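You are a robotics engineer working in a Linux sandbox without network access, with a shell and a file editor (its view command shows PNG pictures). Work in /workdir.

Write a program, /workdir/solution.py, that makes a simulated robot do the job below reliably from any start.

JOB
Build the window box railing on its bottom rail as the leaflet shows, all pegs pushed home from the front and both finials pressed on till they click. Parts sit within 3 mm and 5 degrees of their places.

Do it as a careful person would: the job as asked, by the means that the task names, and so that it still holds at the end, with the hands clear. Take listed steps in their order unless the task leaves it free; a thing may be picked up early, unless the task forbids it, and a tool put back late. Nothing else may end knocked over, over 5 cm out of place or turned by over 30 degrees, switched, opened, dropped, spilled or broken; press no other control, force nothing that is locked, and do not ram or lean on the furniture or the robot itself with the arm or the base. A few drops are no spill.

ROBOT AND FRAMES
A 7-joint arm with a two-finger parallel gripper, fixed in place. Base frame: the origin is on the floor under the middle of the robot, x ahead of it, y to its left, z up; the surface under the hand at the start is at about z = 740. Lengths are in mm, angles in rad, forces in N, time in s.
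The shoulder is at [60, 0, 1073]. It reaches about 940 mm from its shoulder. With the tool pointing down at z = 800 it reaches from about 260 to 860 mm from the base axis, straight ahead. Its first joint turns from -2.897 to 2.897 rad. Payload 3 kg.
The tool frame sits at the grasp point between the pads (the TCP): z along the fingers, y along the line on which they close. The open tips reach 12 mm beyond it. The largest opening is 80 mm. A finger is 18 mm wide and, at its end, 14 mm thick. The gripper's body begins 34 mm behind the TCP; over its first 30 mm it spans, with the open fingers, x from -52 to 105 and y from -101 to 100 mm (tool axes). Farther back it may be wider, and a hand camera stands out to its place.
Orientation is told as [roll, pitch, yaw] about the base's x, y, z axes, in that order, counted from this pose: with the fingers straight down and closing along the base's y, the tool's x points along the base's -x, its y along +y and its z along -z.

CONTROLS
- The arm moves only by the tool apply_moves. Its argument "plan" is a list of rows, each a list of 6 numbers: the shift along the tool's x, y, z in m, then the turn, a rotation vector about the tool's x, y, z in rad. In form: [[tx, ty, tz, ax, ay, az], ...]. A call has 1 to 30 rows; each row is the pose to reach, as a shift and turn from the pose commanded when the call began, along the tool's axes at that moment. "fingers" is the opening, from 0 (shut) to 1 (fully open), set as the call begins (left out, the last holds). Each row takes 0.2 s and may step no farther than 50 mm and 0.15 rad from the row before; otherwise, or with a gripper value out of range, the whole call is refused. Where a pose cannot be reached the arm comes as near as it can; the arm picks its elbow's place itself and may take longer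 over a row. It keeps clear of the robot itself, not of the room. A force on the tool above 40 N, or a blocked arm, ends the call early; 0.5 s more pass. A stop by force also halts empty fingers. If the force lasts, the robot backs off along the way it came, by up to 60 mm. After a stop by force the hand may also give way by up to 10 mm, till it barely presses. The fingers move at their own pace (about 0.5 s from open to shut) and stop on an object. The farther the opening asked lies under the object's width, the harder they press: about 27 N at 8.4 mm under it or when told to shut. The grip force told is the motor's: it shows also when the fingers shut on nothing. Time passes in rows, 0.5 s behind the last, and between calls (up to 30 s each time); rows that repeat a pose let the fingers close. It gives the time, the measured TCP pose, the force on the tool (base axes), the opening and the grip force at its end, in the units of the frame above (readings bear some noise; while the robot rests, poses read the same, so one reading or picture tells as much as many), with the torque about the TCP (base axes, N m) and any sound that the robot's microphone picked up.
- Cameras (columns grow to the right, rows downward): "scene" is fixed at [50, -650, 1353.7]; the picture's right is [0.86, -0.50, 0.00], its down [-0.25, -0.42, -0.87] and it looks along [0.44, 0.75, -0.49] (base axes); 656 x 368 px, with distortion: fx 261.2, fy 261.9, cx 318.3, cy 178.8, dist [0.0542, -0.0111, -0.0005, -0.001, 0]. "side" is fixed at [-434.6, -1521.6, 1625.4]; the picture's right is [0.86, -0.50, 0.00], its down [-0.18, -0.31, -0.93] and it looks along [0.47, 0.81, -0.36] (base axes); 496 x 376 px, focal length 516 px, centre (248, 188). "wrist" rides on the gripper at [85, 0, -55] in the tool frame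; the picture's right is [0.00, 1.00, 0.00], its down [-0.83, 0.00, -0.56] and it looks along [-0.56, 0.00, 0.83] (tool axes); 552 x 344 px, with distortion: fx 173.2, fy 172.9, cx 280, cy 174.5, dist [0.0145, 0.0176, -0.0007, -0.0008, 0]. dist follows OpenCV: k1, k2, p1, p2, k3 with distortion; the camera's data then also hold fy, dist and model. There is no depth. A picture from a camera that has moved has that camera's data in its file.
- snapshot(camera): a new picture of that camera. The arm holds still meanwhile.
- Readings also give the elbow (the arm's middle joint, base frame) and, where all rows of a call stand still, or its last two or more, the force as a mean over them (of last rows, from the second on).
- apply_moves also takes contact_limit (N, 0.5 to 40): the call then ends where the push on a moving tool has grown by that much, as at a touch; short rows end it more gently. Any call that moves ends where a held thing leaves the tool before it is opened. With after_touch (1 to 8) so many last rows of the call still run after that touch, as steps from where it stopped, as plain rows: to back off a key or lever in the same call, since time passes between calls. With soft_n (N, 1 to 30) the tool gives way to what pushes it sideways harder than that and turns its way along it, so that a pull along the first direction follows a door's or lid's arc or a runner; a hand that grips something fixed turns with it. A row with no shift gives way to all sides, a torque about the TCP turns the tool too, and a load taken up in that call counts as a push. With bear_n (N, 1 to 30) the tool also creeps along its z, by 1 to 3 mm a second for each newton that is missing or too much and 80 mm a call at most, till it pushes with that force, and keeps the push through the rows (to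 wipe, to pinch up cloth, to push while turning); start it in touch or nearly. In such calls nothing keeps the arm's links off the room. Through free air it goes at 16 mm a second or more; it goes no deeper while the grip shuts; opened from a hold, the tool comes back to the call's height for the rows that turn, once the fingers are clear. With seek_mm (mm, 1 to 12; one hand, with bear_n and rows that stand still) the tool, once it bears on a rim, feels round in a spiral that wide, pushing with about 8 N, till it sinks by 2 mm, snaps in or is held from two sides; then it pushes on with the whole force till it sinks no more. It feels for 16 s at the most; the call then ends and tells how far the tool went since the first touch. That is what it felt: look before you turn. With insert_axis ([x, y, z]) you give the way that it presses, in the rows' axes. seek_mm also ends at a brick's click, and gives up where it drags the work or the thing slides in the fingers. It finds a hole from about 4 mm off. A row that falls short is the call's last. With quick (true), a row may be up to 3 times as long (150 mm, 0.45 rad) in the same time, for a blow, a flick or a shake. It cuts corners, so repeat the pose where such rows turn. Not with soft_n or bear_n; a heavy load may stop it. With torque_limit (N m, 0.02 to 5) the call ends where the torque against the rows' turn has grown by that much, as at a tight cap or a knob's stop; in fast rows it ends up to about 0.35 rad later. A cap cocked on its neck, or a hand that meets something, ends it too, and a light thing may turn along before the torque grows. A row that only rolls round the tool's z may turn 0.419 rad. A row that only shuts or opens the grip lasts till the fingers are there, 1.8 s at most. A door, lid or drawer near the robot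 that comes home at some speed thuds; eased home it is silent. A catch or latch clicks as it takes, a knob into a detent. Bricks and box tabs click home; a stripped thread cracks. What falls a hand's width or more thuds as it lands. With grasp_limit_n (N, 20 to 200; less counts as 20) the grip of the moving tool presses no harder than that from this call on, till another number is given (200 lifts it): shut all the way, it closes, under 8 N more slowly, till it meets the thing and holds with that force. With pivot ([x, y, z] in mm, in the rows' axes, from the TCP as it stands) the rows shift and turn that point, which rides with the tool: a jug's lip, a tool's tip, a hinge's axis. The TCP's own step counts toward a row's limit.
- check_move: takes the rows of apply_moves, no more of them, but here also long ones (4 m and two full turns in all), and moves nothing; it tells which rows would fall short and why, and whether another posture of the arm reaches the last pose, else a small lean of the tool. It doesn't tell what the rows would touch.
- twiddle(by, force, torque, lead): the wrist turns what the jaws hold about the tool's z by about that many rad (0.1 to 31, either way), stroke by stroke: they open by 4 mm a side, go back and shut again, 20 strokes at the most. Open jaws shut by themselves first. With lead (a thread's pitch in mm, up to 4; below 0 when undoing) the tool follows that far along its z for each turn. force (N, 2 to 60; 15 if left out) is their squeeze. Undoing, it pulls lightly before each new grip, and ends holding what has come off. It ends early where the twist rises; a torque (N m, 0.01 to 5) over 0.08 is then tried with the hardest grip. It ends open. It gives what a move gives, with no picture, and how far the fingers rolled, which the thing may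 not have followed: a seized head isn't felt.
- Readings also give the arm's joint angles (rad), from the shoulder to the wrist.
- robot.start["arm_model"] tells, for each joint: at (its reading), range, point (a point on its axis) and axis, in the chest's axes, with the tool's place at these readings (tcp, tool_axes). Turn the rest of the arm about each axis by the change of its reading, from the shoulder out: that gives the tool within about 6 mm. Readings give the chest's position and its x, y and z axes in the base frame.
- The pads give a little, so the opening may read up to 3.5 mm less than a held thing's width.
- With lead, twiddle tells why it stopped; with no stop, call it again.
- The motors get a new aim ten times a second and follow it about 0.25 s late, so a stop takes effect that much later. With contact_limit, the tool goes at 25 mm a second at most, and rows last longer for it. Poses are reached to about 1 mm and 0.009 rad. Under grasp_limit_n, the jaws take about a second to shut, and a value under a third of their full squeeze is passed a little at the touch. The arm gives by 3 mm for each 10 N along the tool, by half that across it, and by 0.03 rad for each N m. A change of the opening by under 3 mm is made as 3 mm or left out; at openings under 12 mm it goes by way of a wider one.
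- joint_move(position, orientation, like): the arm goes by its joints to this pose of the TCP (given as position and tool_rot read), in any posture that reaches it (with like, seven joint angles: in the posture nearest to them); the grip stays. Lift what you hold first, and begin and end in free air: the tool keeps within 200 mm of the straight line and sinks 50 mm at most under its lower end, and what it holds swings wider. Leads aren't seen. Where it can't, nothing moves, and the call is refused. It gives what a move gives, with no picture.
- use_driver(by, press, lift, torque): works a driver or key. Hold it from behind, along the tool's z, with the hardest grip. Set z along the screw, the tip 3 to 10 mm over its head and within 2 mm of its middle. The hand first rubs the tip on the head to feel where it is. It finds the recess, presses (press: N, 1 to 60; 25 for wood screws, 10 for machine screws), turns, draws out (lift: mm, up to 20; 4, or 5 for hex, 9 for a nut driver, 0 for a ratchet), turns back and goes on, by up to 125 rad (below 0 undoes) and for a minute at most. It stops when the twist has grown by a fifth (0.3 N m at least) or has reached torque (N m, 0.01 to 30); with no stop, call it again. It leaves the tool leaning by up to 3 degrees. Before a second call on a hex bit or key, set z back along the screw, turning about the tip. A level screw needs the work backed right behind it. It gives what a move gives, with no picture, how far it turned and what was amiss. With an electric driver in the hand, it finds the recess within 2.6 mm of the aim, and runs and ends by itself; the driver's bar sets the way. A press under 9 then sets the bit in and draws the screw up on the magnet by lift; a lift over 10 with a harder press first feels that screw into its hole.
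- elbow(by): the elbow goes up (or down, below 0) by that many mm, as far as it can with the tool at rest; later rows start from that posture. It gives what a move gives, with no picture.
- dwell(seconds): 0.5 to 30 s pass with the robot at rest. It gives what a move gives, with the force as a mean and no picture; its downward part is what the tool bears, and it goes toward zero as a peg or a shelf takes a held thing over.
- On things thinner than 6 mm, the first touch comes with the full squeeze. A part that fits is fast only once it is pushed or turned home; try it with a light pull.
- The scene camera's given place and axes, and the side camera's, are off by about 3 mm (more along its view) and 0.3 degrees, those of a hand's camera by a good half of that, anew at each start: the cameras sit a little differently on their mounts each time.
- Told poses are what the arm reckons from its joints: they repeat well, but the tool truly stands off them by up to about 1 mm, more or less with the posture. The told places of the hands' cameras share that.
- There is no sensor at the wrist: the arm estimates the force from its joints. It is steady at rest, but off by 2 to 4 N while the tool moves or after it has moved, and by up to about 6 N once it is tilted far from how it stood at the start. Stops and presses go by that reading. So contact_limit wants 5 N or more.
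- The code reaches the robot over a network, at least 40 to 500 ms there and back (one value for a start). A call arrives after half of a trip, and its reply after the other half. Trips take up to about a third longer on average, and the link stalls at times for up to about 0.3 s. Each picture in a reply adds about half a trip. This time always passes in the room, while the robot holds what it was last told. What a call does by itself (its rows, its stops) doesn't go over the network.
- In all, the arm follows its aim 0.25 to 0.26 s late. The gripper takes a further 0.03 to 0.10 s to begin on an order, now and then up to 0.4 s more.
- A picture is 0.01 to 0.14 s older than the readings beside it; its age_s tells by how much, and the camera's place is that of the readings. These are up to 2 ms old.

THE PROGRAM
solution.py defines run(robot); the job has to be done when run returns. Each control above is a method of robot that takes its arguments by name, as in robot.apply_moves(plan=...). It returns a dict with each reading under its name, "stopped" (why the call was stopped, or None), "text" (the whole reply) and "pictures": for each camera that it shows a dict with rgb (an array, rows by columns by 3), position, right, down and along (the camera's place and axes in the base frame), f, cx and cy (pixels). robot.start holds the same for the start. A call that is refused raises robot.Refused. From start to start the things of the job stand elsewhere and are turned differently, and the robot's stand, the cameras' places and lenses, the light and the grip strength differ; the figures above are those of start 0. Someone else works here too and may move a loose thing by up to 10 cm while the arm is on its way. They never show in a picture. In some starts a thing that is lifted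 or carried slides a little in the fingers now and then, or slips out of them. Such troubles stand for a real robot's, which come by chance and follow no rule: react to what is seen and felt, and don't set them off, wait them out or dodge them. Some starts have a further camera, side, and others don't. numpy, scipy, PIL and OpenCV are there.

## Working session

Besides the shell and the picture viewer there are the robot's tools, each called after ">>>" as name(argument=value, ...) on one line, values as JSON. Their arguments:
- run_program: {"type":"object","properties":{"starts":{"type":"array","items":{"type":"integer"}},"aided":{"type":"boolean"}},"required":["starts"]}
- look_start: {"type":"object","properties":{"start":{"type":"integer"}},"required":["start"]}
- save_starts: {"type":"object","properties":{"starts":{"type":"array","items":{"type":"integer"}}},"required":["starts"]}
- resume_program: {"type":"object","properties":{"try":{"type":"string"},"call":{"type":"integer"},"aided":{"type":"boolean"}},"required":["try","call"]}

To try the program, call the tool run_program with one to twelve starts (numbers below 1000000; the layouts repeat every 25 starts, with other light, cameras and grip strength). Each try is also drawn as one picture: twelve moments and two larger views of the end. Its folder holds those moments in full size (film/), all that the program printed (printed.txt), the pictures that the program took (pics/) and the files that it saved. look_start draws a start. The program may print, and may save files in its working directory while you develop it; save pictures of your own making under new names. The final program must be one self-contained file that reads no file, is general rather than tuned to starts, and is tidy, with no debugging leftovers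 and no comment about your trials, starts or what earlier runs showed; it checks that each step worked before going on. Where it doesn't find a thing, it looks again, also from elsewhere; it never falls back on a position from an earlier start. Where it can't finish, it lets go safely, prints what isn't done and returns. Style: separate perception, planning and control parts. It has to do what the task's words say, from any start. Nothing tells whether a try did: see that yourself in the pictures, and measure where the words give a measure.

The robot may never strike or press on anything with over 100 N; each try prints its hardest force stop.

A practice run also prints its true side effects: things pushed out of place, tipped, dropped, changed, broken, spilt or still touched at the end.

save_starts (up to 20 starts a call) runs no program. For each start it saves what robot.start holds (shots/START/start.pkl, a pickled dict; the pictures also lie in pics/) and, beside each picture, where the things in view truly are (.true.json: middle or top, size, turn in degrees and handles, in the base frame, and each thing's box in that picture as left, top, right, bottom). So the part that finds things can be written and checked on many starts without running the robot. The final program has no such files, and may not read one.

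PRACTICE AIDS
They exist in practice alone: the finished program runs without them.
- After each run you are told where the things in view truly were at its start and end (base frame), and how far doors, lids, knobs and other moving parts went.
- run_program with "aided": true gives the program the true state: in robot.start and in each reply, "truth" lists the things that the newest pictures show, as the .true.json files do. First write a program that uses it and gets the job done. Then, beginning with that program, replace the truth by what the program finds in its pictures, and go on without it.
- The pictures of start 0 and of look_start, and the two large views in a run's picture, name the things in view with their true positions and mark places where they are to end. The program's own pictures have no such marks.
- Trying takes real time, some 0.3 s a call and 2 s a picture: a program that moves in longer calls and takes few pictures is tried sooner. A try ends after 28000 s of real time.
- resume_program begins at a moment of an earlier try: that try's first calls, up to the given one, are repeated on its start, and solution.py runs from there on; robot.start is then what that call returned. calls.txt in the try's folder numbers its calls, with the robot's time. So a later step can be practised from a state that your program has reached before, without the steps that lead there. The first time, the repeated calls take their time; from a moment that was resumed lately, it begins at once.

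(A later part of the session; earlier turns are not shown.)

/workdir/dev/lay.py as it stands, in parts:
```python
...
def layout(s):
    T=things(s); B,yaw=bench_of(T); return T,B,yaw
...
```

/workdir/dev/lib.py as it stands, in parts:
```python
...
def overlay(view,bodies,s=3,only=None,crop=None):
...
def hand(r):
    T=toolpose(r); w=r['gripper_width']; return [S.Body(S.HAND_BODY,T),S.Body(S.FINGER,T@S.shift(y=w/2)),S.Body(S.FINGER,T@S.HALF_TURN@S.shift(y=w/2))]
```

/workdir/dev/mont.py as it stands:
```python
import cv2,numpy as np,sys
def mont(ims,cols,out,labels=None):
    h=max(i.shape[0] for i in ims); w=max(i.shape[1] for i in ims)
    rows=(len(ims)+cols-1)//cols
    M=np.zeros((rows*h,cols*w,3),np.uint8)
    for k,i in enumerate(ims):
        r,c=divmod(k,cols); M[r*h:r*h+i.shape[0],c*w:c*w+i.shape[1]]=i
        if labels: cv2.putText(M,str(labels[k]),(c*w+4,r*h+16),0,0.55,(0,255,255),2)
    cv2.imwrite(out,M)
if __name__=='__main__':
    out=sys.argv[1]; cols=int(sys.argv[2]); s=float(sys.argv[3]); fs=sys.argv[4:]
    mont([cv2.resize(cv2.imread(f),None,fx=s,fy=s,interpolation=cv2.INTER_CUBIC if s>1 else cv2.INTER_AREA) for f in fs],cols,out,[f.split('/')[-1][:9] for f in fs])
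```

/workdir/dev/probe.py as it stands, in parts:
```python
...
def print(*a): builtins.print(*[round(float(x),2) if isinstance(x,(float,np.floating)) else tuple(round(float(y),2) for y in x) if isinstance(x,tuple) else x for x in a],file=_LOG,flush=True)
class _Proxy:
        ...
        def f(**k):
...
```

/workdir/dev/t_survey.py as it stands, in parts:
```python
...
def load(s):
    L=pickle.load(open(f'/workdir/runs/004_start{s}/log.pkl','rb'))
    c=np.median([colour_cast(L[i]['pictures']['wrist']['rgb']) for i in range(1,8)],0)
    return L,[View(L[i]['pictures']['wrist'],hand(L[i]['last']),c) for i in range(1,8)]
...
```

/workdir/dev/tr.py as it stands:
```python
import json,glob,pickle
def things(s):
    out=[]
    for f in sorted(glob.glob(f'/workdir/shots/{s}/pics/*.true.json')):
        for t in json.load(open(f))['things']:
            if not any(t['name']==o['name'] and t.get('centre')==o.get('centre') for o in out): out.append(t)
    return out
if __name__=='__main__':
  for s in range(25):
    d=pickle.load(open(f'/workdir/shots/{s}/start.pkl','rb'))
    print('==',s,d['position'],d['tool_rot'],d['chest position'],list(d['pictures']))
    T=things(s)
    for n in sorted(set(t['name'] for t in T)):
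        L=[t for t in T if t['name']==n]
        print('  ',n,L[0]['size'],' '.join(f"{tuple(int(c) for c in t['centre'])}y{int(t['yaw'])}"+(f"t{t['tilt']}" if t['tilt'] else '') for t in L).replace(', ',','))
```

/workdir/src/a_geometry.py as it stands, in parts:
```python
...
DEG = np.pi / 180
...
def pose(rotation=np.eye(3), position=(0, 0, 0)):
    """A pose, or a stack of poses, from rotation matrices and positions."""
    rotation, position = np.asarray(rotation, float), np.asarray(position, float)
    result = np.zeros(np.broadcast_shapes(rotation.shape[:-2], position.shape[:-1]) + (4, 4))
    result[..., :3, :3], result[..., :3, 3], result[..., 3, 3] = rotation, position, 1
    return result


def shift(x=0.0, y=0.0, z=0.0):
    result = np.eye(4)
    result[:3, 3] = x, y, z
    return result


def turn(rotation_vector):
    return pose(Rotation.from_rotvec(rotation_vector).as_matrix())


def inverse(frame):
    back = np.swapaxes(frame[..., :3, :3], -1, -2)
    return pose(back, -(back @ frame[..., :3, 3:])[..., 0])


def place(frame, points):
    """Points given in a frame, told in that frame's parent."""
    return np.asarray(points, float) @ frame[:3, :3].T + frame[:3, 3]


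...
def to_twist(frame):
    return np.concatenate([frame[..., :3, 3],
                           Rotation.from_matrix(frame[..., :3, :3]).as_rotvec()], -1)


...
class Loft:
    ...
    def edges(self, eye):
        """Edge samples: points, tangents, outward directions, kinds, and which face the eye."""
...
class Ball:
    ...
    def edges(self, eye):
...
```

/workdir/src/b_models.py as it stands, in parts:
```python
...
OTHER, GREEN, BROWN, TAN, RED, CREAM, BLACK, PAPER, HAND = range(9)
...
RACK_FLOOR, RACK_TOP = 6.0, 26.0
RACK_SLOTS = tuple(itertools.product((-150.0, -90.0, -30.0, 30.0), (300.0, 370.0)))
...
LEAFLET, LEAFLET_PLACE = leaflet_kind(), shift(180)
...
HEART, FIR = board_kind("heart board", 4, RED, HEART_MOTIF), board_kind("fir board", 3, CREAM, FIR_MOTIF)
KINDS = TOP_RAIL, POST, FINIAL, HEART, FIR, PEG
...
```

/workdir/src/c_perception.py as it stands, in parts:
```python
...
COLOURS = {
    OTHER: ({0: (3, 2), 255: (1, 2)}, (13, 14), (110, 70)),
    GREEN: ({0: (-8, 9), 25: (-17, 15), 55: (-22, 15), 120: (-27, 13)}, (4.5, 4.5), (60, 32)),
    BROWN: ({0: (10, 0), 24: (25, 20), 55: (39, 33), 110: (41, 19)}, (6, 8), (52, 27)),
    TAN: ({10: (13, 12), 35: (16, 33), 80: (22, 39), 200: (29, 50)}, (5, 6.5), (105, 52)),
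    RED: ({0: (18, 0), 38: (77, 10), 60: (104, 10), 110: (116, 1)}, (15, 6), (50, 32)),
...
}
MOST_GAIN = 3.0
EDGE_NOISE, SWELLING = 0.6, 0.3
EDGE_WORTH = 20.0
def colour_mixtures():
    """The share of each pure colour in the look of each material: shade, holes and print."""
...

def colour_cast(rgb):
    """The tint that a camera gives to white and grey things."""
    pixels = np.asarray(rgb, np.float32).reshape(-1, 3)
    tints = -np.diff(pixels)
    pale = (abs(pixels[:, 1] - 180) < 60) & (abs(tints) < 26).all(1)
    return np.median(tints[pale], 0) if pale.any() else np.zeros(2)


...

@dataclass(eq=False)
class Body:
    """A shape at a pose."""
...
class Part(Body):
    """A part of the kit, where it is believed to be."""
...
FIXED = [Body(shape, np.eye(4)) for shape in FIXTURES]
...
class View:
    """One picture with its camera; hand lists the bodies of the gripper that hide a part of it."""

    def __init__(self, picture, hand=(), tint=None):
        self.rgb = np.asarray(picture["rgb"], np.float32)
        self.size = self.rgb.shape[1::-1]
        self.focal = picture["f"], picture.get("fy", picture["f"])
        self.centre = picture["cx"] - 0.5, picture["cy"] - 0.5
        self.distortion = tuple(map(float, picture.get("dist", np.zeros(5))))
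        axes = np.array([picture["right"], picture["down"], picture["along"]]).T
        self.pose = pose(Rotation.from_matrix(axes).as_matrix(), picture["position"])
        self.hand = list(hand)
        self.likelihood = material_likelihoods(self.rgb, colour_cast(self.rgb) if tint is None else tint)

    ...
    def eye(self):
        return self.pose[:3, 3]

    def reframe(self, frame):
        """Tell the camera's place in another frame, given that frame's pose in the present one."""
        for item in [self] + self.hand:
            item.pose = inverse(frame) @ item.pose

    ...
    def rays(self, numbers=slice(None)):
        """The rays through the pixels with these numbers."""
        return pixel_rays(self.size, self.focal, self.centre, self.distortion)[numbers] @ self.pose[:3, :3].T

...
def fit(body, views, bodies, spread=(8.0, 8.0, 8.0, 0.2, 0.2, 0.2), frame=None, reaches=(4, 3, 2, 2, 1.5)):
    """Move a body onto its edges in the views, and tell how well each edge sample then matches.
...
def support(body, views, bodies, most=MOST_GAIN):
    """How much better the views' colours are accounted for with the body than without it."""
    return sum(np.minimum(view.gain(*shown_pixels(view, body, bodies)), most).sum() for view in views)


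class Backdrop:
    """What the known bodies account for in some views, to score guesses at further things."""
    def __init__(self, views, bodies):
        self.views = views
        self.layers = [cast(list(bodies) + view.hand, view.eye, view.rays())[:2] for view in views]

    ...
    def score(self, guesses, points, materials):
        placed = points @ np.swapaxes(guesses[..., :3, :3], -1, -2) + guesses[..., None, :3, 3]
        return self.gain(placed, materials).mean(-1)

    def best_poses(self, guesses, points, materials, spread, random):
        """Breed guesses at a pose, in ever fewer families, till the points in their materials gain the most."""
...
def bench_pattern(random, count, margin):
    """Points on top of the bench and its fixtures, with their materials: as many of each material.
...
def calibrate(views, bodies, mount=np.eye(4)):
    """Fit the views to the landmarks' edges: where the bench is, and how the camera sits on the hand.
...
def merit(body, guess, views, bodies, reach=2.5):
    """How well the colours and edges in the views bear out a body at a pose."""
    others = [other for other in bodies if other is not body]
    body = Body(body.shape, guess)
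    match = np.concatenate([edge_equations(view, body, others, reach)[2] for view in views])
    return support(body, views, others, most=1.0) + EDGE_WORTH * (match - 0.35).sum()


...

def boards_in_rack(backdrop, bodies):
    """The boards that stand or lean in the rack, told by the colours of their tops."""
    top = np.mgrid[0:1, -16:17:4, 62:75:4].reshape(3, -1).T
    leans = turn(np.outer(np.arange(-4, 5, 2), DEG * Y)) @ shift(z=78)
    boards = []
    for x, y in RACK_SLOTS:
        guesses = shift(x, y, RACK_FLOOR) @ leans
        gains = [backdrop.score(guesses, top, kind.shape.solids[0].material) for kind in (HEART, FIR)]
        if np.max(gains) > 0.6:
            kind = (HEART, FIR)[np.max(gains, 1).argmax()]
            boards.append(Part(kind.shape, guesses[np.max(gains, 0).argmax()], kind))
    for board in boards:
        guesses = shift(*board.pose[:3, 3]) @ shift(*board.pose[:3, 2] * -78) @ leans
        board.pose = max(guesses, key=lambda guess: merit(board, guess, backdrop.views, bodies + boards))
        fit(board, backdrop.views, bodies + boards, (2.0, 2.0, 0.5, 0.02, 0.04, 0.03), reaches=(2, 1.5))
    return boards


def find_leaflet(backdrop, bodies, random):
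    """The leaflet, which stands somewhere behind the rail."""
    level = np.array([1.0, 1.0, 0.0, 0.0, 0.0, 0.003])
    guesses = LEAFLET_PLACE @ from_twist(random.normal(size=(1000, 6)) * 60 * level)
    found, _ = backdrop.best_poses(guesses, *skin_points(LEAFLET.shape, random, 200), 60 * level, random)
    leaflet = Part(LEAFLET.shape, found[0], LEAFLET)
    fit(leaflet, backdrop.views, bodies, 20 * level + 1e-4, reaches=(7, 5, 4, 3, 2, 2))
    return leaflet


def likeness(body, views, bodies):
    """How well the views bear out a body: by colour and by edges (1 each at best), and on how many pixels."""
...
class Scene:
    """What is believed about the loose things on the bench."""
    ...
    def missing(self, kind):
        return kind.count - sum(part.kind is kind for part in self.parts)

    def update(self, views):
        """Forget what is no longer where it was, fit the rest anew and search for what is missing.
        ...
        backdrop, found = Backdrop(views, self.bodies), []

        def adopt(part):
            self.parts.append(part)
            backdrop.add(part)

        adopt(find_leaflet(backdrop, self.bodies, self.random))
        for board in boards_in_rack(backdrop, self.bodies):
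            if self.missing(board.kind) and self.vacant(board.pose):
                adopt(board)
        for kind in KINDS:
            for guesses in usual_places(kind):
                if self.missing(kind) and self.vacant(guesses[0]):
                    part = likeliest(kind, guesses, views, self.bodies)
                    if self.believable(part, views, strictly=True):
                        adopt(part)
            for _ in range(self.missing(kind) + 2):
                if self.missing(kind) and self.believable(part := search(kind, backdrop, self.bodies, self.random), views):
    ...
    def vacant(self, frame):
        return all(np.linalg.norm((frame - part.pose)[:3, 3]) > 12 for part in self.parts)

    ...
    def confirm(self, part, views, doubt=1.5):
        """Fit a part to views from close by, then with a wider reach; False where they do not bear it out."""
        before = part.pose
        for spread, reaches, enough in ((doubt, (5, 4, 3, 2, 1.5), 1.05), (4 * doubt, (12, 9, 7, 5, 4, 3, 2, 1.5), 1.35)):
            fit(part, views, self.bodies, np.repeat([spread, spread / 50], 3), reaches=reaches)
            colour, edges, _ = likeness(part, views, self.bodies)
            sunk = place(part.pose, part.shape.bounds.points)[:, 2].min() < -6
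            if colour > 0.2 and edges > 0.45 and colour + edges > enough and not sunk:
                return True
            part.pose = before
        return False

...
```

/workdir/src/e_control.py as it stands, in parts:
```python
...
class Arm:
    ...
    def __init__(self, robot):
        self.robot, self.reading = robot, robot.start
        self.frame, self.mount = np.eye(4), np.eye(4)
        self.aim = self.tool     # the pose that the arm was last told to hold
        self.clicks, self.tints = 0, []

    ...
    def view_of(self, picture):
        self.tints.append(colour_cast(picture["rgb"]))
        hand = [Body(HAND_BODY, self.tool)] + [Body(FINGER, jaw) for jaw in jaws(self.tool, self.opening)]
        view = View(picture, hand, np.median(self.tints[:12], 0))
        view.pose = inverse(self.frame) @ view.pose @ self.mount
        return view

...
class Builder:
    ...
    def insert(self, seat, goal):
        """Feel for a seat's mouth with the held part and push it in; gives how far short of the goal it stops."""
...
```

View /workdir/v/a.png

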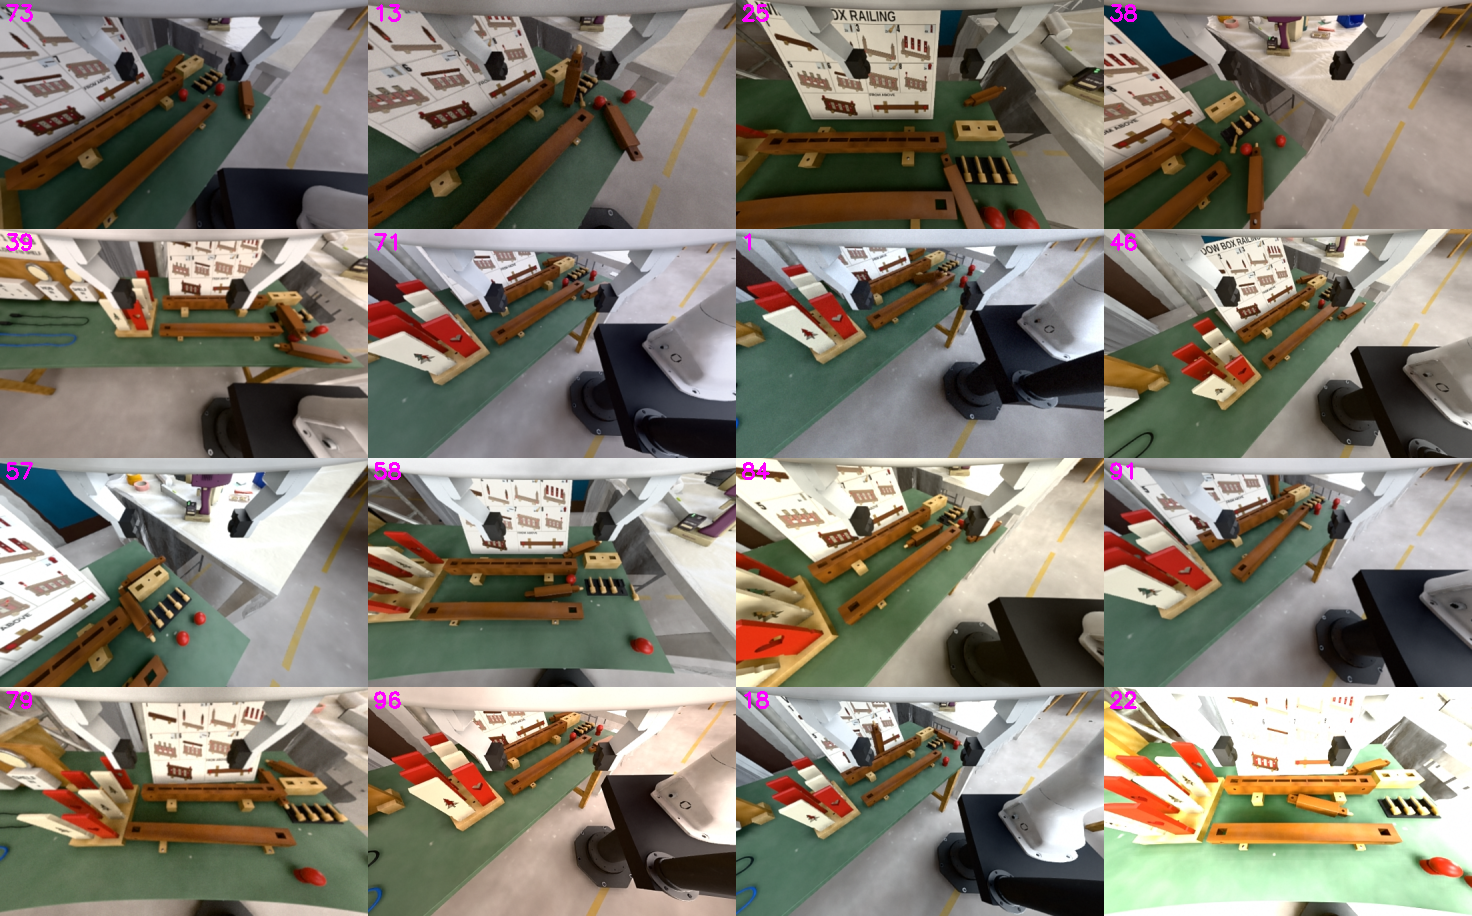

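```bash
cd /workdir && sed -n '/^def visible_edges/,/^def fit(/p' src/c_perception.py; cat dev/t_survey.py; cd dev; cat > /tmp/a.py <<'E'
import sys; sys.path.insert(0,'/workdir/dev')
from lib import *
R=pickle.load(open('/workdir/dev/expo.pkl','rb'))
def est(rgb):
    r,g,b=np.asarray(rgb,np.float32).reshape(-1,3).T
    m=(2*g-r-b>0.17*g+2)&(r<1.12*g)&(b<g)
    return np.median(g[m]),m.mean()
E=[]
for r in R:
    d=pickle.load(open(f'/workdir/shots/{int(r[0])}/start.pkl','rb')); E.append([r[0],r[2],*est(d['pictures']['wrist']['rgb']),r[7],*est(d['pictures']['scene']['rgb'])])
E=np.array(E); 
for a in (1,4): print(np.percentile(E[:,a+1]/E[:,a],[0,5,50,95,100]),np.percentile(E[:,a+1],[0,5,50,95,99,100]),np.percentile(E[:,a+2],[0,5,50]))
print([est(cv2.imread(f)[:,:,::-1])[0] for f in sorted(glob.glob('/workdir/runs/012_start22/s00*.jpg'))])
print([est(cv2.imread(f)[:,:,::-1])[0] for f in sorted(glob.glob('/workdir/runs/012_start23/s0*.jpg'))[:50]])
E
python /tmp/a.py
```

```text
def visible_edges(view, body, bodies):
    """The edge samples of a body that the view shows, with what lies on either side."""
    points, tangents, outward, kind, material = body.shape.edges(place(inverse(body.pose), view.eye))
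    points = place(body.pose, points)
    tangents, outward = tangents @ body.pose[:3, :3].T, outward @ body.pose[:3, :3].T
    pixels, depth = view.project(points)
    across = unit(cross(points - view.eye, tangents))
    across *= np.sign((across * outward).sum(1))[:, None]
    along = view.project(points + 0.1 * tangents)[0] - pixels
    normals = unit(along[:, ::-1] * [1, -1])
    normals *= np.sign((normals * (view.project(points + 0.1 * across)[0] - pixels)).sum(1))[:, None]
    keep = np.flatnonzero((depth > 20) & view.holds(pixels, 6)
                          & (np.linalg.norm(along, axis=1) * depth > 0.03 * view.focal[0]))
    rays = (points[keep] - view.eye) / depth[keep, None]
    step = across[keep] * 2.2 / view.focal[0]
    scene = [body] + [other for other in bodies if other is not body] + view.hand
    reach, stuff, number = (a.reshape(3, -1) for a in cast(scene, view.eye, np.vstack([rays - step, rays, rays + step])))
    hidden = (reach[1] < depth[keep] - 2.5) | ((number > 0) & (reach < depth[keep] - 8)).any(0) | (stuff == HAND).any(0)
    hidden |= (kind[keep] != RIM) & (reach[2] < depth[keep] - 8)
    keep, beyond = keep[~hidden], stuff[2][~hidden]
    return dict(index=keep, points=points[keep], pixels=pixels[keep], normals=normals[keep], kind=kind[keep],
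                material=material[keep], beyond=beyond, depth=depth[keep])


def find_edges(view, edges, reach):
    """For each edge sample, how many pixels outward the picture shows it, and how surely."""
    steps = np.arange(-reach - 3, reach + 3.1, 0.5)
    normals = edges["normals"][:, None]
    line = edges["pixels"][:, None] + steps[:, None] * normals
    sideways = normals[..., ::-1] * [1, -1]
    colour = sum(cv2.remap(view.rgb, (line + k * sideways).astype(np.float32), None, cv2.INTER_CUBIC,
                           borderMode=cv2.BORDER_REPLICATE) for k in (-0.8, 0, 0.8)) / 3
    slope = ndimage.gaussian_filter1d(colour, 1.2, axis=1, order=1) * 2
    strength = np.linalg.norm(slope, axis=2)
    strength[edges["kind"] == RIM] *= slope[edges["kind"] == RIM].sum(2) < 0
    peak = (strength >= np.roll(strength, 1, 1)) & (strength > np.roll(strength, -1, 1)) & (abs(steps) <= reach)
    best = (peak * strength * np.exp(-(steps / reach) ** 2)).argmax(1)
    rows = np.arange(len(best))
    before, top, after = (strength[rows, best + k] for k in (-1, 0, 1))
    offset = steps[best] + 0.25 * (after - before) / np.maximum(2 * top - before - after, 1e-6)
    return offset, peak[rows, best] * np.clip((top - 2.5) / 10, 0, 1)


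def edge_equations(view, body, bodies, reach):
    """Weighted linear equations for the twist of a body, in its own frame, that fits its edges.

    A seventh unknown is how many pixels its outline looks swollen. Also tells how well each edge
    sample already lies on an edge of the picture.
    """
    edges = visible_edges(view, body, bodies)
    if not len(edges["points"]):
        return np.zeros((0, 7)), np.zeros(0), np.zeros(0)
    offset, sure = find_edges(view, edges, reach)
    points, axes = edges["points"], body.pose[:3, :3]
    slope = np.stack([((view.project(points + 0.1 * axis)[0] - edges["pixels"]) * edges["normals"]).sum(1) / 0.1
                      for axis in axes.T], 1)
    rows = np.c_[slope, cross(place(inverse(body.pose), points), slope), edges["kind"] == OUTLINE]
    weight = np.sqrt(sure / (1 + (offset / (0.3 * reach)) ** 2)) / EDGE_NOISE
    return rows * weight[:, None], offset * weight, sure * np.exp(-(offset / (0.6 * reach)) ** 2)


def twist_map(frame):
    """The matrix that tells a twist given in a frame as a twist in that frame's parent."""
    axes = frame[:3, :3]
    return np.block([[axes, cross(frame[:3, 3], axes.T).T], [np.zeros((3, 3)), axes]])


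def fit(body, views, bodies, spread=(8.0, 8.0, 8.0, 0.2, 0.2, 0.2), frame=None, reaches=(4, 3, 2, 2, 1.5)):
from lib import *
from S import *
from lay import layout
import time
def load(s):
    L=pickle.load(open(f'/workdir/runs/004_start{s}/log.pkl','rb'))
    c=np.median([colour_cast(L[i]['pictures']['wrist']['rgb']) for i in range(1,8)],0)
    return L,[View(L[i]['pictures']['wrist'],hand(L[i]['last']),c) for i in range(1,8)]
if __name__=='__main__':
  for s in map(int,sys.argv[1:]):
    T,B,yaw=layout(s); t=time.time(); L,V=load(s); rnd=np.random.default_rng(s)
    G=B@from_twist([12,25,0,0,0,.02])
    for v in V: v.reframe(G)
    (P,*_),sc=Backdrop(V,[]).best_poses(np.eye(4)[None],*bench_pattern(rnd,600,12),np.array([60,60,0,0,0,.12]),rnd); G=G@P
    for v in V: v.reframe(P)
    b,m,q=calibrate(V,FIXED); G=G@b
    sc=Scene(rnd); o=''; bl=sc.believable
    def B2(p,v,strictly=False):
        global o
        r=bl(p,v,strictly); l=likeness(p,v,sc.bodies); g=support(p,v,sc.bodies)
        if (not r and not strictly) or (r and g<1.3*l[2]): o+=f' [{int(r)} {p.kind.name[:4]} {p.pose[:3,3].round()} {l[0]:.2f} {l[1]:.2f} {l[2]} g{g:.0f}]'
        return r
    sc.believable=B2; sc.update(V)
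    for p in sc.parts:
        if p.kind is LEAFLET: continue
        C=np.array([place(inverse(B),t['centre']) for t in T if t['name']=={'post':'railing post'}.get(p.kind.name,p.kind.name)]); d=np.linalg.norm(C-p.pose[:3,3],axis=1).min(); l=likeness(p,V,sc.bodies)
        if d>2.2 or l[0]<.65 or l[1]<.6: o+=f' {p.kind.name[:4]} d{d:.1f} {l[0]:.2f} {l[1]:.2f};'
    print(s,to_twist(inverse(B)@G)[:3],round(q,2),round(time.time()-t),'missing',[k.name for k in KINDS if sc.missing(k)],o,flush=True)
    pickle.dump((G,[(p.kind.name,p.pose) for p in sc.parts]),open(f'/workdir/dev/lay{s}.pkl','wb'))
[0.94 1.   1.03 1.12 1.4 ] [ 47.   54.2  75.  105.6 111.8 244. ] [0.13 0.15 0.2 ]
[0.87 0.92 1.   1.03 1.06] [ 45.    62.2   77.    96.6  100.96 109.  ] [0.03 0.05 0.12]
[np.float32(235.0), np.float32(217.0), np.float32(222.0), np.float32(206.0), np.float32(169.0), np.float32(212.0), np.float32(203.0), np.float32(216.0), np.float32(230.0), np.float32(251.0), np.float32(223.0), np.float32(182.0), np.float32(228.0), np.float32(187.0), np.float32(200.0), np.float32(236.0), np.float32(179.0), np.float32(215.0), np.float32(225.0)]
[np.float32(79.0), np.float32(73.0), np.float32(74.0), np.float32(76.0), np.float32(55.0), np.float32(66.0), np.float32(68.0), np.float32(68.0), np.float32(77.0), np.float32(55.0), np.float32(58.0), np.float32(69.0), np.float32(62.0), np.float32(52.0), np.float32(51.0), np.float32(64.0), np.float32(59.0), np.float32(50.0), np.float32(47.0), np.float32(40.0), np.float32(44.0), np.float32(55.0), np.float32(58.0), np.float32(53.0), np.float32(61.0), np.float32(74.0), np.float32(73.0), np.float32(51.0), np.float32(50.0), np.float32(56.0), np.float32(63.0), np.float32(63.0), np.float32(71.0), np.float32(78.0), np.float32(72.0), np.float32(76.0), np.float32(61.0), np.float32(61.0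), np.float32(60.0), np.float32(64.0), np.float32(61.0), np.float32(53.0), np.float32(62.0), np.float32(71.0), np.float32(71.0), np.float32(63.0), np.float32(68.0), np.float32(59.0), np.float32(79.0), np.float32(67.0)]
```

```bash
cd /workdir && python - <<'E'
p='src/c_perception.py'; s=open(p).read()
old=s[s.index('def colour_cast(rgb):'):s.index('@dataclass(eq=False)\nclass Body')]
new='''def camera_traits(rgb):
    """The tint that a camera gives to white and grey things, and its exposure where that is unusual."""
    pixels = np.asarray(rgb, np.float32).reshape(-1, 3)
    tints, (red, green, blue) = -np.diff(pixels), pixels.T
    pale = (abs(green - 180) < 60) & (abs(tints) < 26).all(1)
    bench = green[(2 * green - red - blue > 0.17 * green + 2) & (red < 1.12 * green) & (blue < green)]
    level = np.median(bench) if len(bench) > 500 else 75.0
    return np.r_[np.median(tints[pale], 0) if pale.any() else (0, 0), (level / np.clip(level, 45, 110)) ** 1.5]


def material_likelihoods(rgb, tint, exposure):
    """For each material, how well it accounts for each pixel's colour (log likelihood).

    A channel that is burnt out is taken to be as bright as the material would have it.
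    """
    seen, pure = rgb.reshape(-1, 3) / exposure, []
    burnt = rgb.reshape(-1, 3) > 251
    for knots, spreads, (mean, spread) in map(COLOURS.get, sorted(COLOURS)):
        def typical(brightness):
            return np.array([np.interp(brightness, list(knots), levels) + cast * np.minimum(brightness / 100, 1)
                             for levels, cast in zip(zip(*knots.values()), tint)])

        red_less_green, green_less_blue = typical(seen[:, 2] + np.array([1, 2]) @ typical(seen[:, 2]) / 3)
        colour = seen.copy()
        colour[:, 1] = np.maximum(colour[:, 1], burnt[:, 1] * (colour[:, 2] + green_less_blue))
        colour[:, 0] = np.maximum(colour[:, 0], burnt[:, 0] * (colour[:, 1] + red_less_green))
        brightness = colour.mean(1)
        errors = np.vstack([(-np.diff(colour).T - typical(brightness)) / np.c_[list(spreads)], (brightness - mean) / spread])
        pure.append(np.exp(-0.5 * np.square(errors).sum(0)) / (np.prod(spreads) * spread))
    return np.log(colour_mixtures() @ np.array(pure) + 1e-8).astype(np.float32)


'''
s=s.replace(old,new)
s=s.replace('''    def __init__(self, picture, hand=(), tint=None):
        self.rgb = np.asarray(picture["rgb"], np.float32)
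''','''    def __init__(self, picture, hand=(), traits=None):
        rgb = np.asarray(picture["rgb"], np.float32)
        *tint, exposure = camera_traits(rgb) if traits is None else traits
        self.rgb = rgb / np.float32(exposure ** 0.5)
''')
s=s.replace("material_likelihoods(self.rgb, colour_cast(self.rgb) if tint is None else tint)","material_likelihoods(rgb, tint, exposure)")
s=s.replace("place(part.pose, part.shape.bounds.points)[:, 2].min() < -6","place(part.pose, part.shape.vertices)[:, 2].min() < -6")
open(p,'w').write(s)
p='src/e_control.py'; s=open(p).read()
s=s.replace('self.tints.append(colour_cast(picture["rgb"]))','self.traits.append(camera_traits(picture["rgb"]))').replace("np.median(self.tints[:12], 0)","np.median(self.traits[:12], 0)").replace("self.clicks, self.tints = 0, []","self.clicks, self.traits = 0, []")
open(p,'w').write(s)
E
sed -i 's/colour_cast/camera_traits/' dev/t_survey.py
sed -n '/^class Ball/,/^class Table/p' src/a_geometry.py
cat > dev/t_first.py <<'E'
"""first survey of a logged run, offline"""
from snap import *
from S import *
from lay import layout
import time
def survey(run,count=9):
    ns=sorted(int(f[-8:-4]) for f in glob.glob(f'/workdir/runs/{run}/s0*.pkl'))[:count]; V=[]; D=[]
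    for n in ns:
        d=pickle.load(open(f'/workdir/runs/{run}/s{n:04d}.pkl','rb')); d['pic']['rgb']=cv2.imread(f'/workdir/runs/{run}/s{n:04d}.jpg')[:,:,::-1]; D.append(d)
    c=np.median([camera_traits(d['pic']['rgb']) for d in D],0)
    V=[View(d['pic'],hand(d['reading']),c) for d in D]
    for v in V: v.reframe(D[0]['frame'])
    return V,D[0]['frame'],c
if __name__=='__main__':
  for run in sys.argv[1:]:
    s=int(run.split('start')[1]); T,B,yaw=layout(s%25); t=time.time(); V,G,c=survey(run); rnd=np.random.default_rng(s)
    (P,*_),sc=Backdrop(V,[]).best_poses(np.eye(4)[None],*bench_pattern(rnd,600,12),np.array([60,60,0,0,0,.12]),rnd); G=G@P
    for v in V: v.reframe(P)
    b,m,q=calibrate(V,FIXED); G=G@b
    sc=Scene(rnd); o=''; bl=sc.believable
    def B2(p,v,strictly=False):
        global o
        r=bl(p,v,strictly); l=likeness(p,v,sc.bodies); g=support(p,v,sc.bodies)
        if (not r and not strictly) or (r and g<1.3*l[2]): o+=f' [{int(r)} {p.kind.name[:4]} {p.pose[:3,3].round()} {l[0]:.2f} {l[1]:.2f} {l[2]} g{g:.0f}]'
        return r
    sc.believable=B2; sc.update(V)
    for p in sc.parts:
        if p.kind is LEAFLET: continue
        C=np.array([place(inverse(B),t['centre']) for t in T if t['name']=={'post':'railing post'}.get(p.kind.name,p.kind.name)]); d=np.linalg.norm(C-p.pose[:3,3],axis=1).min(); l=likeness(p,V,sc.bodies)
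        if d>2.2 or l[0]<.65 or l[1]<.6: o+=f' {p.kind.name[:4]} d{d:.1f} {l[0]:.2f} {l[1]:.2f};'
    print(run,c,to_twist(inverse(B)@G)[:3],round(q,2),round(time.time()-t),'missing',[k.name for k in KINDS if sc.missing(k)],o,flush=True)
    if os.environ.get('SAVE'): pickle.dump((G,[(p.kind.name,p.pose) for p in sc.parts]),open(f'/workdir/dev/lay{s}.pkl','wb'))
    pal=np.array([(128,128,128),(40,140,40),(20,60,130),(90,190,230),(0,0,255),(200,255,255),(0,0,0),(255,255,255),(255,0,255)],np.uint8)
    cv2.imwrite('/workdir/v/a.png',np.vstack([np.hstack([overlay(v,sc.bodies,1,only=FIXED[:4]+sc.parts),pal[v.likelihood[:8].argmax(0)].reshape(*v.size[::-1],3)[::-1,::-1]]) for v in (V[0],V[5])]))
E
cd dev && SAVE=1 python t_first.py 012_start22
```

```text
class Ball:
    """A sphere, with the same methods as a Loft."""

    def __init__(self, radius, centre, material):
        self.radius, self.centre, self.material = radius, np.array(centre, float), material
        self.vertices = self.centre + radius * np.vstack([np.eye(3), -np.eye(3)])

    def distance(self, points):
        return np.linalg.norm(points - self.centre, axis=1) - self.radius

    def hit(self, eye, rays):
        offset = self.centre - eye
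        along, square = rays @ offset, (rays * rays).sum(1)
        root = along ** 2 - square * (offset @ offset - self.radius ** 2)
        return np.where((root > 0) & (along > 0), (along - np.sqrt(abs(root))) / square, np.inf)

    def edges(self, eye):
        sight = unit(eye - self.centre)
        sine = min(self.radius / np.linalg.norm(eye - self.centre), 1.0)
        side = unit(cross(sight, np.eye(3)[np.argmin(abs(sight))]))
        ring = unit(circle(1.0, corners=32)) @ np.array([side, cross(sight, side), sight])
        outward = sine * sight + np.sqrt(1 - sine ** 2) * ring
        return (self.centre + self.radius * outward, cross(sight, ring), outward,
                np.full(len(ring), OUTLINE), np.ones(len(ring), bool))


class Opening:
    """The rim of a hole in a flat face, which looks along the z of its pose."""

    def __init__(self, ring, material, at):
        ring = place(at, ring)
        self.material, self.normal = material, at[:3, 2]
        self.points, self.tangents = sample_edges(zip(ring, np.roll(ring, -1, 0)))

    def edges(self, eye):
        facing = unit(eye - self.points) @ self.normal > 0.3
        return (self.points, self.tangents, cross(self.normal, self.tangents),
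                np.full(len(facing), RIM), facing)


def brick(low, high, material, rounding=0.0):
    """A solid box between two corners."""
    half, middle = (np.array(high) - low) / 2, (np.array(high) + low) / 2
    return Loft([rectangle(*half[:2], -half[2]), rectangle(*half)], material, shift(*middle), rounding)


class Shape:
    """What a thing looks like: convex solids, and the openings in their faces."""

    def __init__(self, solids, openings=()):
        self.solids, self.openings = list(solids), list(openings)
        self.vertices = np.vstack([solid.vertices for solid in self.solids])
        self.bounds = brick(self.vertices.min(0), self.vertices.max(0), None)

    def hit(self, eye, rays):
        """How far along each ray the shape is met, and on which material."""
        depth, material = np.full(len(rays), np.inf), np.zeros(len(rays), int)
        near = np.flatnonzero(np.isfinite(self.bounds.hit(eye, rays)))
        for solid in self.solids if len(near) else ():
            reach = solid.hit(eye, rays[near])
            nearer = reach < depth[near]
            depth[near[nearer]], material[near[nearer]] = reach[nearer], solid.material
        return depth, material

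    def edges(self, eye):
        """Edge samples that face the eye: points, tangents, outward ways, kinds, materials."""
        rows = []
        for item in self.solids + self.openings:
            *data, shown = item.edges(eye)
            if item in self.solids:
                for other in self.solids:
                    if other is not item:
                        shown = shown & (other.distance(data[0]) > 0.3)
            rows.append([column[shown] for column in data] + [np.full(shown.sum(), item.material)])
        return [np.concatenate(column) for column in zip(*rows)]


class Table:
012_start22 [ 4.   12.    2.75] [-0.76 -1.35  0.97] 0.77 51 missing ['fir board', 'peg']  [0 fir  [ -57. -487.   38.] 0.96 0.08 7170 g11787] [0 fir  [ -56. -469.   86.] 0.89 0.13 10163 g15855] [0 fir  [ -53. -485.   71.] 0.92 0.08 9279 g14839] [0 fir  [ -51. -474.   53.] 0.92 0.07 10176 g16285] [0 peg [110. -59.  49.] -1.72 0.49 1545 g2765] [0 peg [110. -57.  49.] -1.72 0.51 1534 g2752] [0 peg [110. -58.  49.] -1.73 0.50 1543 g2756] hear d0.6 0.48 0.91; hear d0.3 -0.25 0.71; peg d1.4 0.57 0.93; peg d1.3 0.61 0.95; peg d1.4 0.57 0.91;
```

View /workdir/v/a.png

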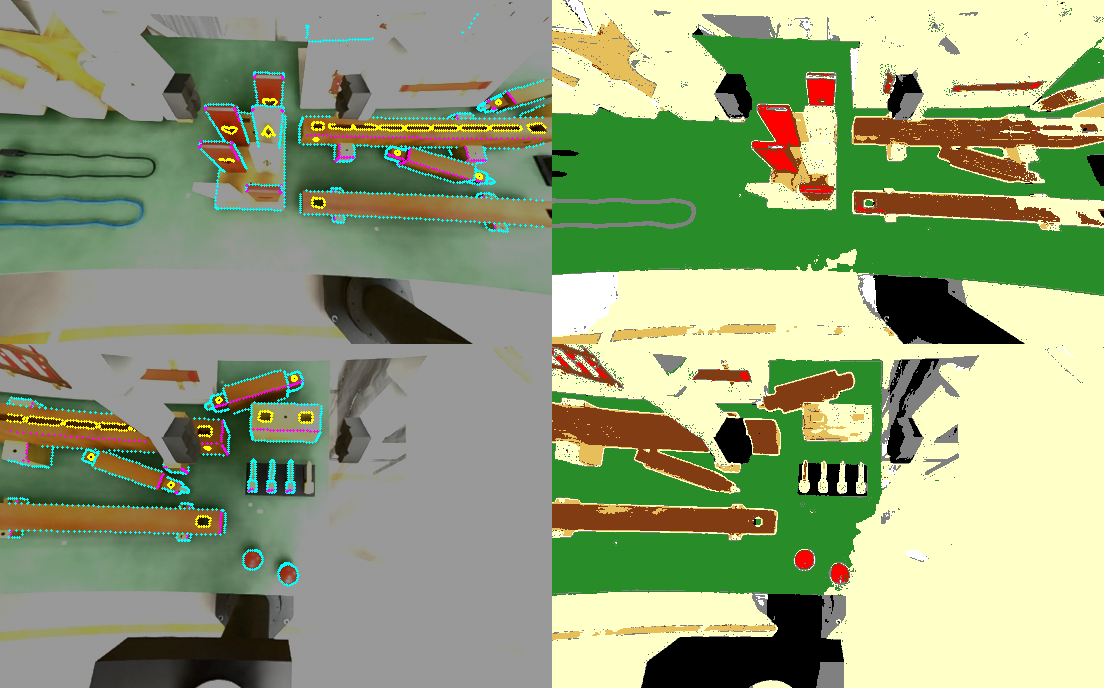

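```bash
cd /workdir/dev && cat > /tmp/a.py <<'E'
import sys; sys.path.insert(0,'/workdir/dev')
from lib import *
from S import *
from lay import layout
ld=lambda s:pickle.load(open(f'/workdir/shots/{s}/start.pkl','rb'))
a=ld(22)['pictures']['wrist']['rgb'].reshape(-1,3)
pc=[1,3,6,10,15,20,25,30,35,40,45,50,55,60,65,70]
print(np.percentile(a,pc,axis=0).T.astype(int))
for s in (47,72): print(np.percentile(ld(s)['pictures']['wrist']['rgb'].reshape(-1,3),pc,axis=0).T.astype(int))
print(np.bincount(a[:,0],minlength=256)[235:])
from t_first import survey
V,G,c=survey('012_start22'); G2,ps=pickle.load(open('/workdir/dev/lay22.pkl','rb')); K={k.name:k for k in KINDS+(LEAFLET,)}; parts=[Part(K[n].shape,p,K[n]) for n,p in ps]
out={m:[] for m in range(8)}
for v in V:
    v.reframe(inverse(G)@G2); dep,mat,_=cast(FIXED+parts+v.hand,v.eye,v.rays()); M=mat.reshape(v.size[::-1]); ok=(ndimage.maximum_filter(M,5)==ndimage.minimum_filter(M,5)).ravel()
    for m in out: out[m].append(v.rgb.reshape(-1,3)[ok&(mat==m)]*c[2]**.5)
for m in (GREEN,BROWN,TAN,RED,CREAM):
    p=np.concatenate(out[m]); o=np.argsort(p[:,2]); print(m,[np.median(x,0).astype(int).tolist() for x in np.array_split(p[o],8)])
E
python /tmp/a.py
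```

```text
[[ 56  79 105 130 160 178 189 196 202 211 220 233 249 254 254 255]
 [ 49  68  84 110 129 146 167 190 215 232 242 249 253 254 254 255]
 [  6  21  33  47  66  84 106 130 161 180 190 197 205 214 226 247]]
[[ 10  30  45  59  72  81  88 102 112 123 135 151 164 179 195 209]
 [ 16  29  45  55  63  71  83  96 104 111 122 135 147 164 179 192]
 [  3  10  17  27  43  55  67  76  82  95 107 120 133 150 167 179]]
[[  5   8  12  19  38  50  57  61  69  85  97 105 112 119 123 126]
 [  3   6  11  19  38  53  65  74  80  85  89  98 105 112 118 121]
 [  2   4   9  16  23  33  48  60  66  72  79  94 102 111 118 122]]
[  606   629   559   552   572   570   500   515   592   556   550   664   695   742   807   953  1113  1583  4566 16502 60414]
1 [[81, 120, 72], [118, 166, 116], [156, 204, 155], [183, 232, 183], [202, 252, 202], [224, 255, 224], [254, 254, 253], [255, 255, 255]]
2 [[101, 52, 1], [189, 110, 26], [241, 141, 43], [251, 152, 55], [253, 160, 65], [254, 170, 78], [254, 176, 95], [255, 201, 127]]
3 [[157, 120, 30], [217, 168, 66], [252, 209, 104], [255, 254, 159], [255, 255, 193], [255, 255, 222], [254, 255, 248], [255, 255, 255]]
4 [[188, 47, 5], [236, 59, 14], [251, 67, 20], [252, 72, 26], [253, 80, 36], [253, 89, 49], [252, 113, 77], [254, 188, 164]]
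5 [[238, 215, 150], [255, 254, 215], [254, 255, 244], [254, 255, 251], [254, 254, 253], [255, 255, 255], [255, 255, 255], [255, 255, 255]]
```

```bash
cd /workdir && python - <<'E'
p='src/c_perception.py'; s=open(p).read()
old=s[s.index('def material_likelihoods'):s.index('@dataclass(eq=False)\nclass Body')]
new='''def material_likelihoods(rgb, tint, exposure):
    """For each material, how well it accounts for each pixel's colour (log likelihood).

    A channel that is burnt out is taken to be as bright as the material would have it, and tells less.
    """
    seen, burnt, pure = rgb.reshape(-1, 3).T / exposure, rgb.reshape(-1, 3).T > BURNT, []
    for knots, spreads, (mean, spread) in map(COLOURS.get, sorted(COLOURS)):
        def typical(brightness):
            return np.array([np.interp(brightness, list(knots), levels) + cast * np.minimum(brightness / 100, 1)
                             for levels, cast in zip(zip(*knots.values()), tint)])

        red, green, blue = seen
        blue = np.maximum(blue, burnt[2] * (mean - (1, 2) @ typical(mean) / 3))
        for _ in range(3 if exposure > 1 else 0):
            red_less_green, green_less_blue = typical((red + green + blue) / 3)
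            green = np.maximum(seen[1], burnt[1] * (blue + green_less_blue))
            red = np.maximum(seen[0], burnt[0] * (green + red_less_green))
        brightness, widths = (red + green + blue) / 3, np.c_[[*spreads, spread]]
        errors = np.vstack([(red - green, green - blue) - typical(brightness), brightness - mean]) / widths
        widths = np.where(burnt, np.sqrt(widths * np.c_[[13, 14, 70]]), widths)
        pure.append(np.exp(-0.5 * np.square(errors).sum(0)) / widths.prod(0))
    return np.log(colour_mixtures() @ np.array(pure) + 1e-8).astype(np.float32)


'''
s=s.replace(old,new).replace("MOST_GAIN = 3.0\n","BURNT = 242\nMOST_GAIN = 3.0\n")
s=s.replace("for _ in range(3 if exposure > 1 else 0):","for _ in range(3 if exposure > 1 else 1):")
open(p,'w').write(s)
E
cd dev && SAVE=1 python t_first.py 012_start22
```

```text
012_start22 [ 4.   12.    2.75] [-0.77 -1.35  0.97] 0.77 51 missing ['fir board']  [0 fir  [ -40. -469.   26.] 0.85 0.09 5717 g4931] [0 fir  [-29. 294.  88.] 0.82 0.45 2525 g2467] [0 fir  [ -13. -476.   37.] 0.86 0.08 5883 g5063] [0 fir  [ -65. -490.   39.] 0.88 0.07 9733 g8642] [0 fir  [ -50. -465.   64.] 0.78 0.05 11315 g8972] hear d0.3 0.01 0.71; hear d0.8 0.61 0.67; peg d0.8 0.61 0.79;
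```

View /workdir/v/a.png

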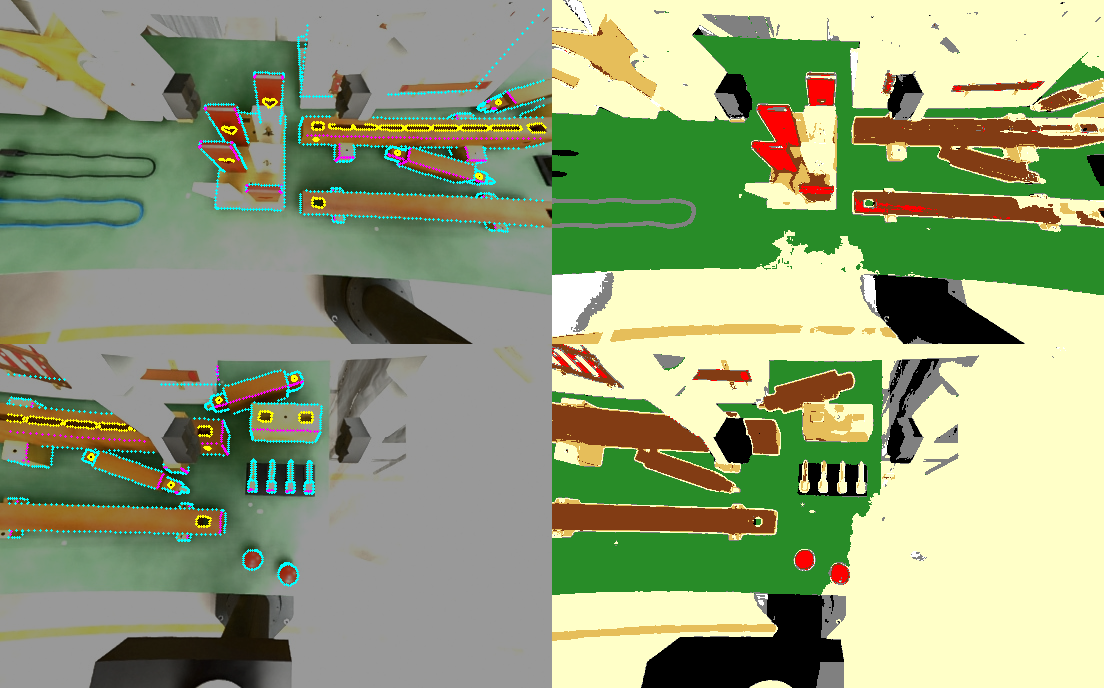

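```bash
cd /workdir/dev && cat > /tmp/a.py <<'E'
import sys; sys.path.insert(0,'/workdir/dev')
from t_first import *
for run in ('012_start22','012_start23','012_start2','012_start8'):
    s=int(run.split('start')[1]); V,G,c=survey(run); G2=pickle.load(open(f'/workdir/dev/lay{s}.pkl','rb'))[0]
    for v in V: v.reframe(inverse(G)@G2)
    calibrate(V,FIXED)
    bd=Backdrop(V,FIXED)
    top = np.mgrid[0:1, -16:17:4, 62:75:4].reshape(3, -1).T
    leans = turn(np.outer(np.arange(-4, 5, 2), DEG * Y)) @ shift(z=78)
    print(run,[(int(x),int(y),np.array([bd.score(shift(x, y, RACK_FLOOR) @ leans, top, kind.shape.solids[0].material).max() for kind in (HEART, FIR)]).round(2).tolist()) for x,y in RACK_SLOTS])
E
python /tmp/a.py
```

```text
012_start22 [(-150, 300, [1.69, 0.17]), (-150, 370, [-1.48, 0.36]), (-90, 300, [-0.67, 0.34]), (-90, 370, [1.46, 0.11]), (-30, 300, [-1.02, 0.5]), (-30, 370, [1.25, 0.02]), (30, 300, [1.88, -0.22]), (30, 370, [-1.2, -1.2])]
012_start23 [(-150, 300, [1.71, 0.07]), (-150, 370, [-0.0, 1.48]), (-90, 300, [0.62, 1.83]), (-90, 370, [1.24, 0.08]), (-30, 300, [-0.49, 1.96]), (-30, 370, [1.07, -0.09]), (30, 300, [1.93, -0.03]), (30, 370, [-1.2, -1.2])]
012_start2 [(-150, 300, [1.71, 0.03]), (-150, 370, [-0.02, 1.69]), (-90, 300, [0.39, 1.78]), (-90, 370, [1.68, 0.11]), (-30, 300, [-0.54, 1.9]), (-30, 370, [1.5, -0.0]), (30, 300, [1.98, 0.0]), (30, 370, [-1.22, -1.16])]
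012_start8 [(-150, 300, [1.71, 0.04]), (-150, 370, [0.0, 1.69]), (-90, 300, [0.42, 1.78]), (-90, 370, [1.71, 0.11]), (-30, 300, [-0.55, 1.93]), (-30, 370, [1.69, -0.0]), (30, 300, [2.0, 0.0]), (30, 370, [-1.38, -1.07])]
```

```bash
cd /workdir && python - <<'E'
p='src/c_perception.py'; s=open(p).read()
old=s[s.index('def boards_in_rack'):s.index('def find_leaflet')]
new='''def boards_in_rack(backdrop, bodies):
    """The boards that stand or lean in the rack, told by the colours of their tops or else by their edges."""
    top = np.mgrid[0:1, -16:17:4, 62:75:4].reshape(3, -1).T
    leans = turn(np.outer(np.arange(-4, 5, 2), DEG * Y)) @ shift(z=78)
    boards = {}
    for x, y in RACK_SLOTS:
        guesses = shift(x, y, RACK_FLOOR) @ leans
        gains = [backdrop.score(guesses, top, kind.shape.solids[0].material) for kind in (HEART, FIR)]
        if np.max(gains) > 0.1 and all(np.linalg.norm(body.pose[:2, 3] - (x, y)) > 12 for body in bodies):
            kind = (HEART, FIR)[np.max(gains, 1).argmax()]
            boards[Part(kind.shape, guesses[np.max(gains, 0).argmax()], kind)] = np.max(gains)
    bodies = bodies + list(boards)
    for board in boards:
        guesses = shift(*board.pose[:3, 3]) @ shift(*board.pose[:3, 2] * -78) @ leans
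        board.pose = max(guesses, key=lambda guess: merit(board, guess, backdrop.views, bodies))
        fit(board, backdrop.views, bodies, (2.0, 2.0, 0.5, 0.02, 0.04, 0.03), reaches=(2, 1.5))
    return [board for board in sorted(boards, key=boards.get, reverse=True)
            if boards[board] > 0.6 or likeness(board, backdrop.views, bodies)[1] > 0.4]


'''
s=s.replace(old,new)
s=s.replace("            if self.missing(board.kind) and self.vacant(board.pose):\n                adopt(board)","            if self.missing(board.kind):\n                adopt(board)")
open(p,'w').write(s)
E
cd dev && (python t_first.py 012_start23 012_start2 012_start8 012_start0 > /tmp/p1.txt &); SAVE=1 python t_first.py 012_start22;  python t_first.py 012_start4 012_start5; sleep 10; cat /tmp/p1.txt
```

```text
012_start22 [ 4.   12.    2.75] [-0.77 -1.35  0.97] 0.77 49 missing []  peg d0.8 0.61 0.79;
012_start4 [ 1. -2.  1.] [-0.21 -1.41  0.15] 0.68 42 missing []  hear d0.6 0.55 0.88;
012_start5 [8. 5. 1.] [ 0.28 -1.33 -0.11] 0.76 40 missing [] 
012_start23 [8. 6. 1.] [-0.76 -0.25 -1.43] 0.83 44 missing [] 
012_start2 [13. 10.  1.] [-0.55 -0.72 -0.86] 0.77 45 missing [] 
012_start8 [3. 7. 1.] [-1.48 -0.36 -0.28] 0.8 41 missing [] 
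```

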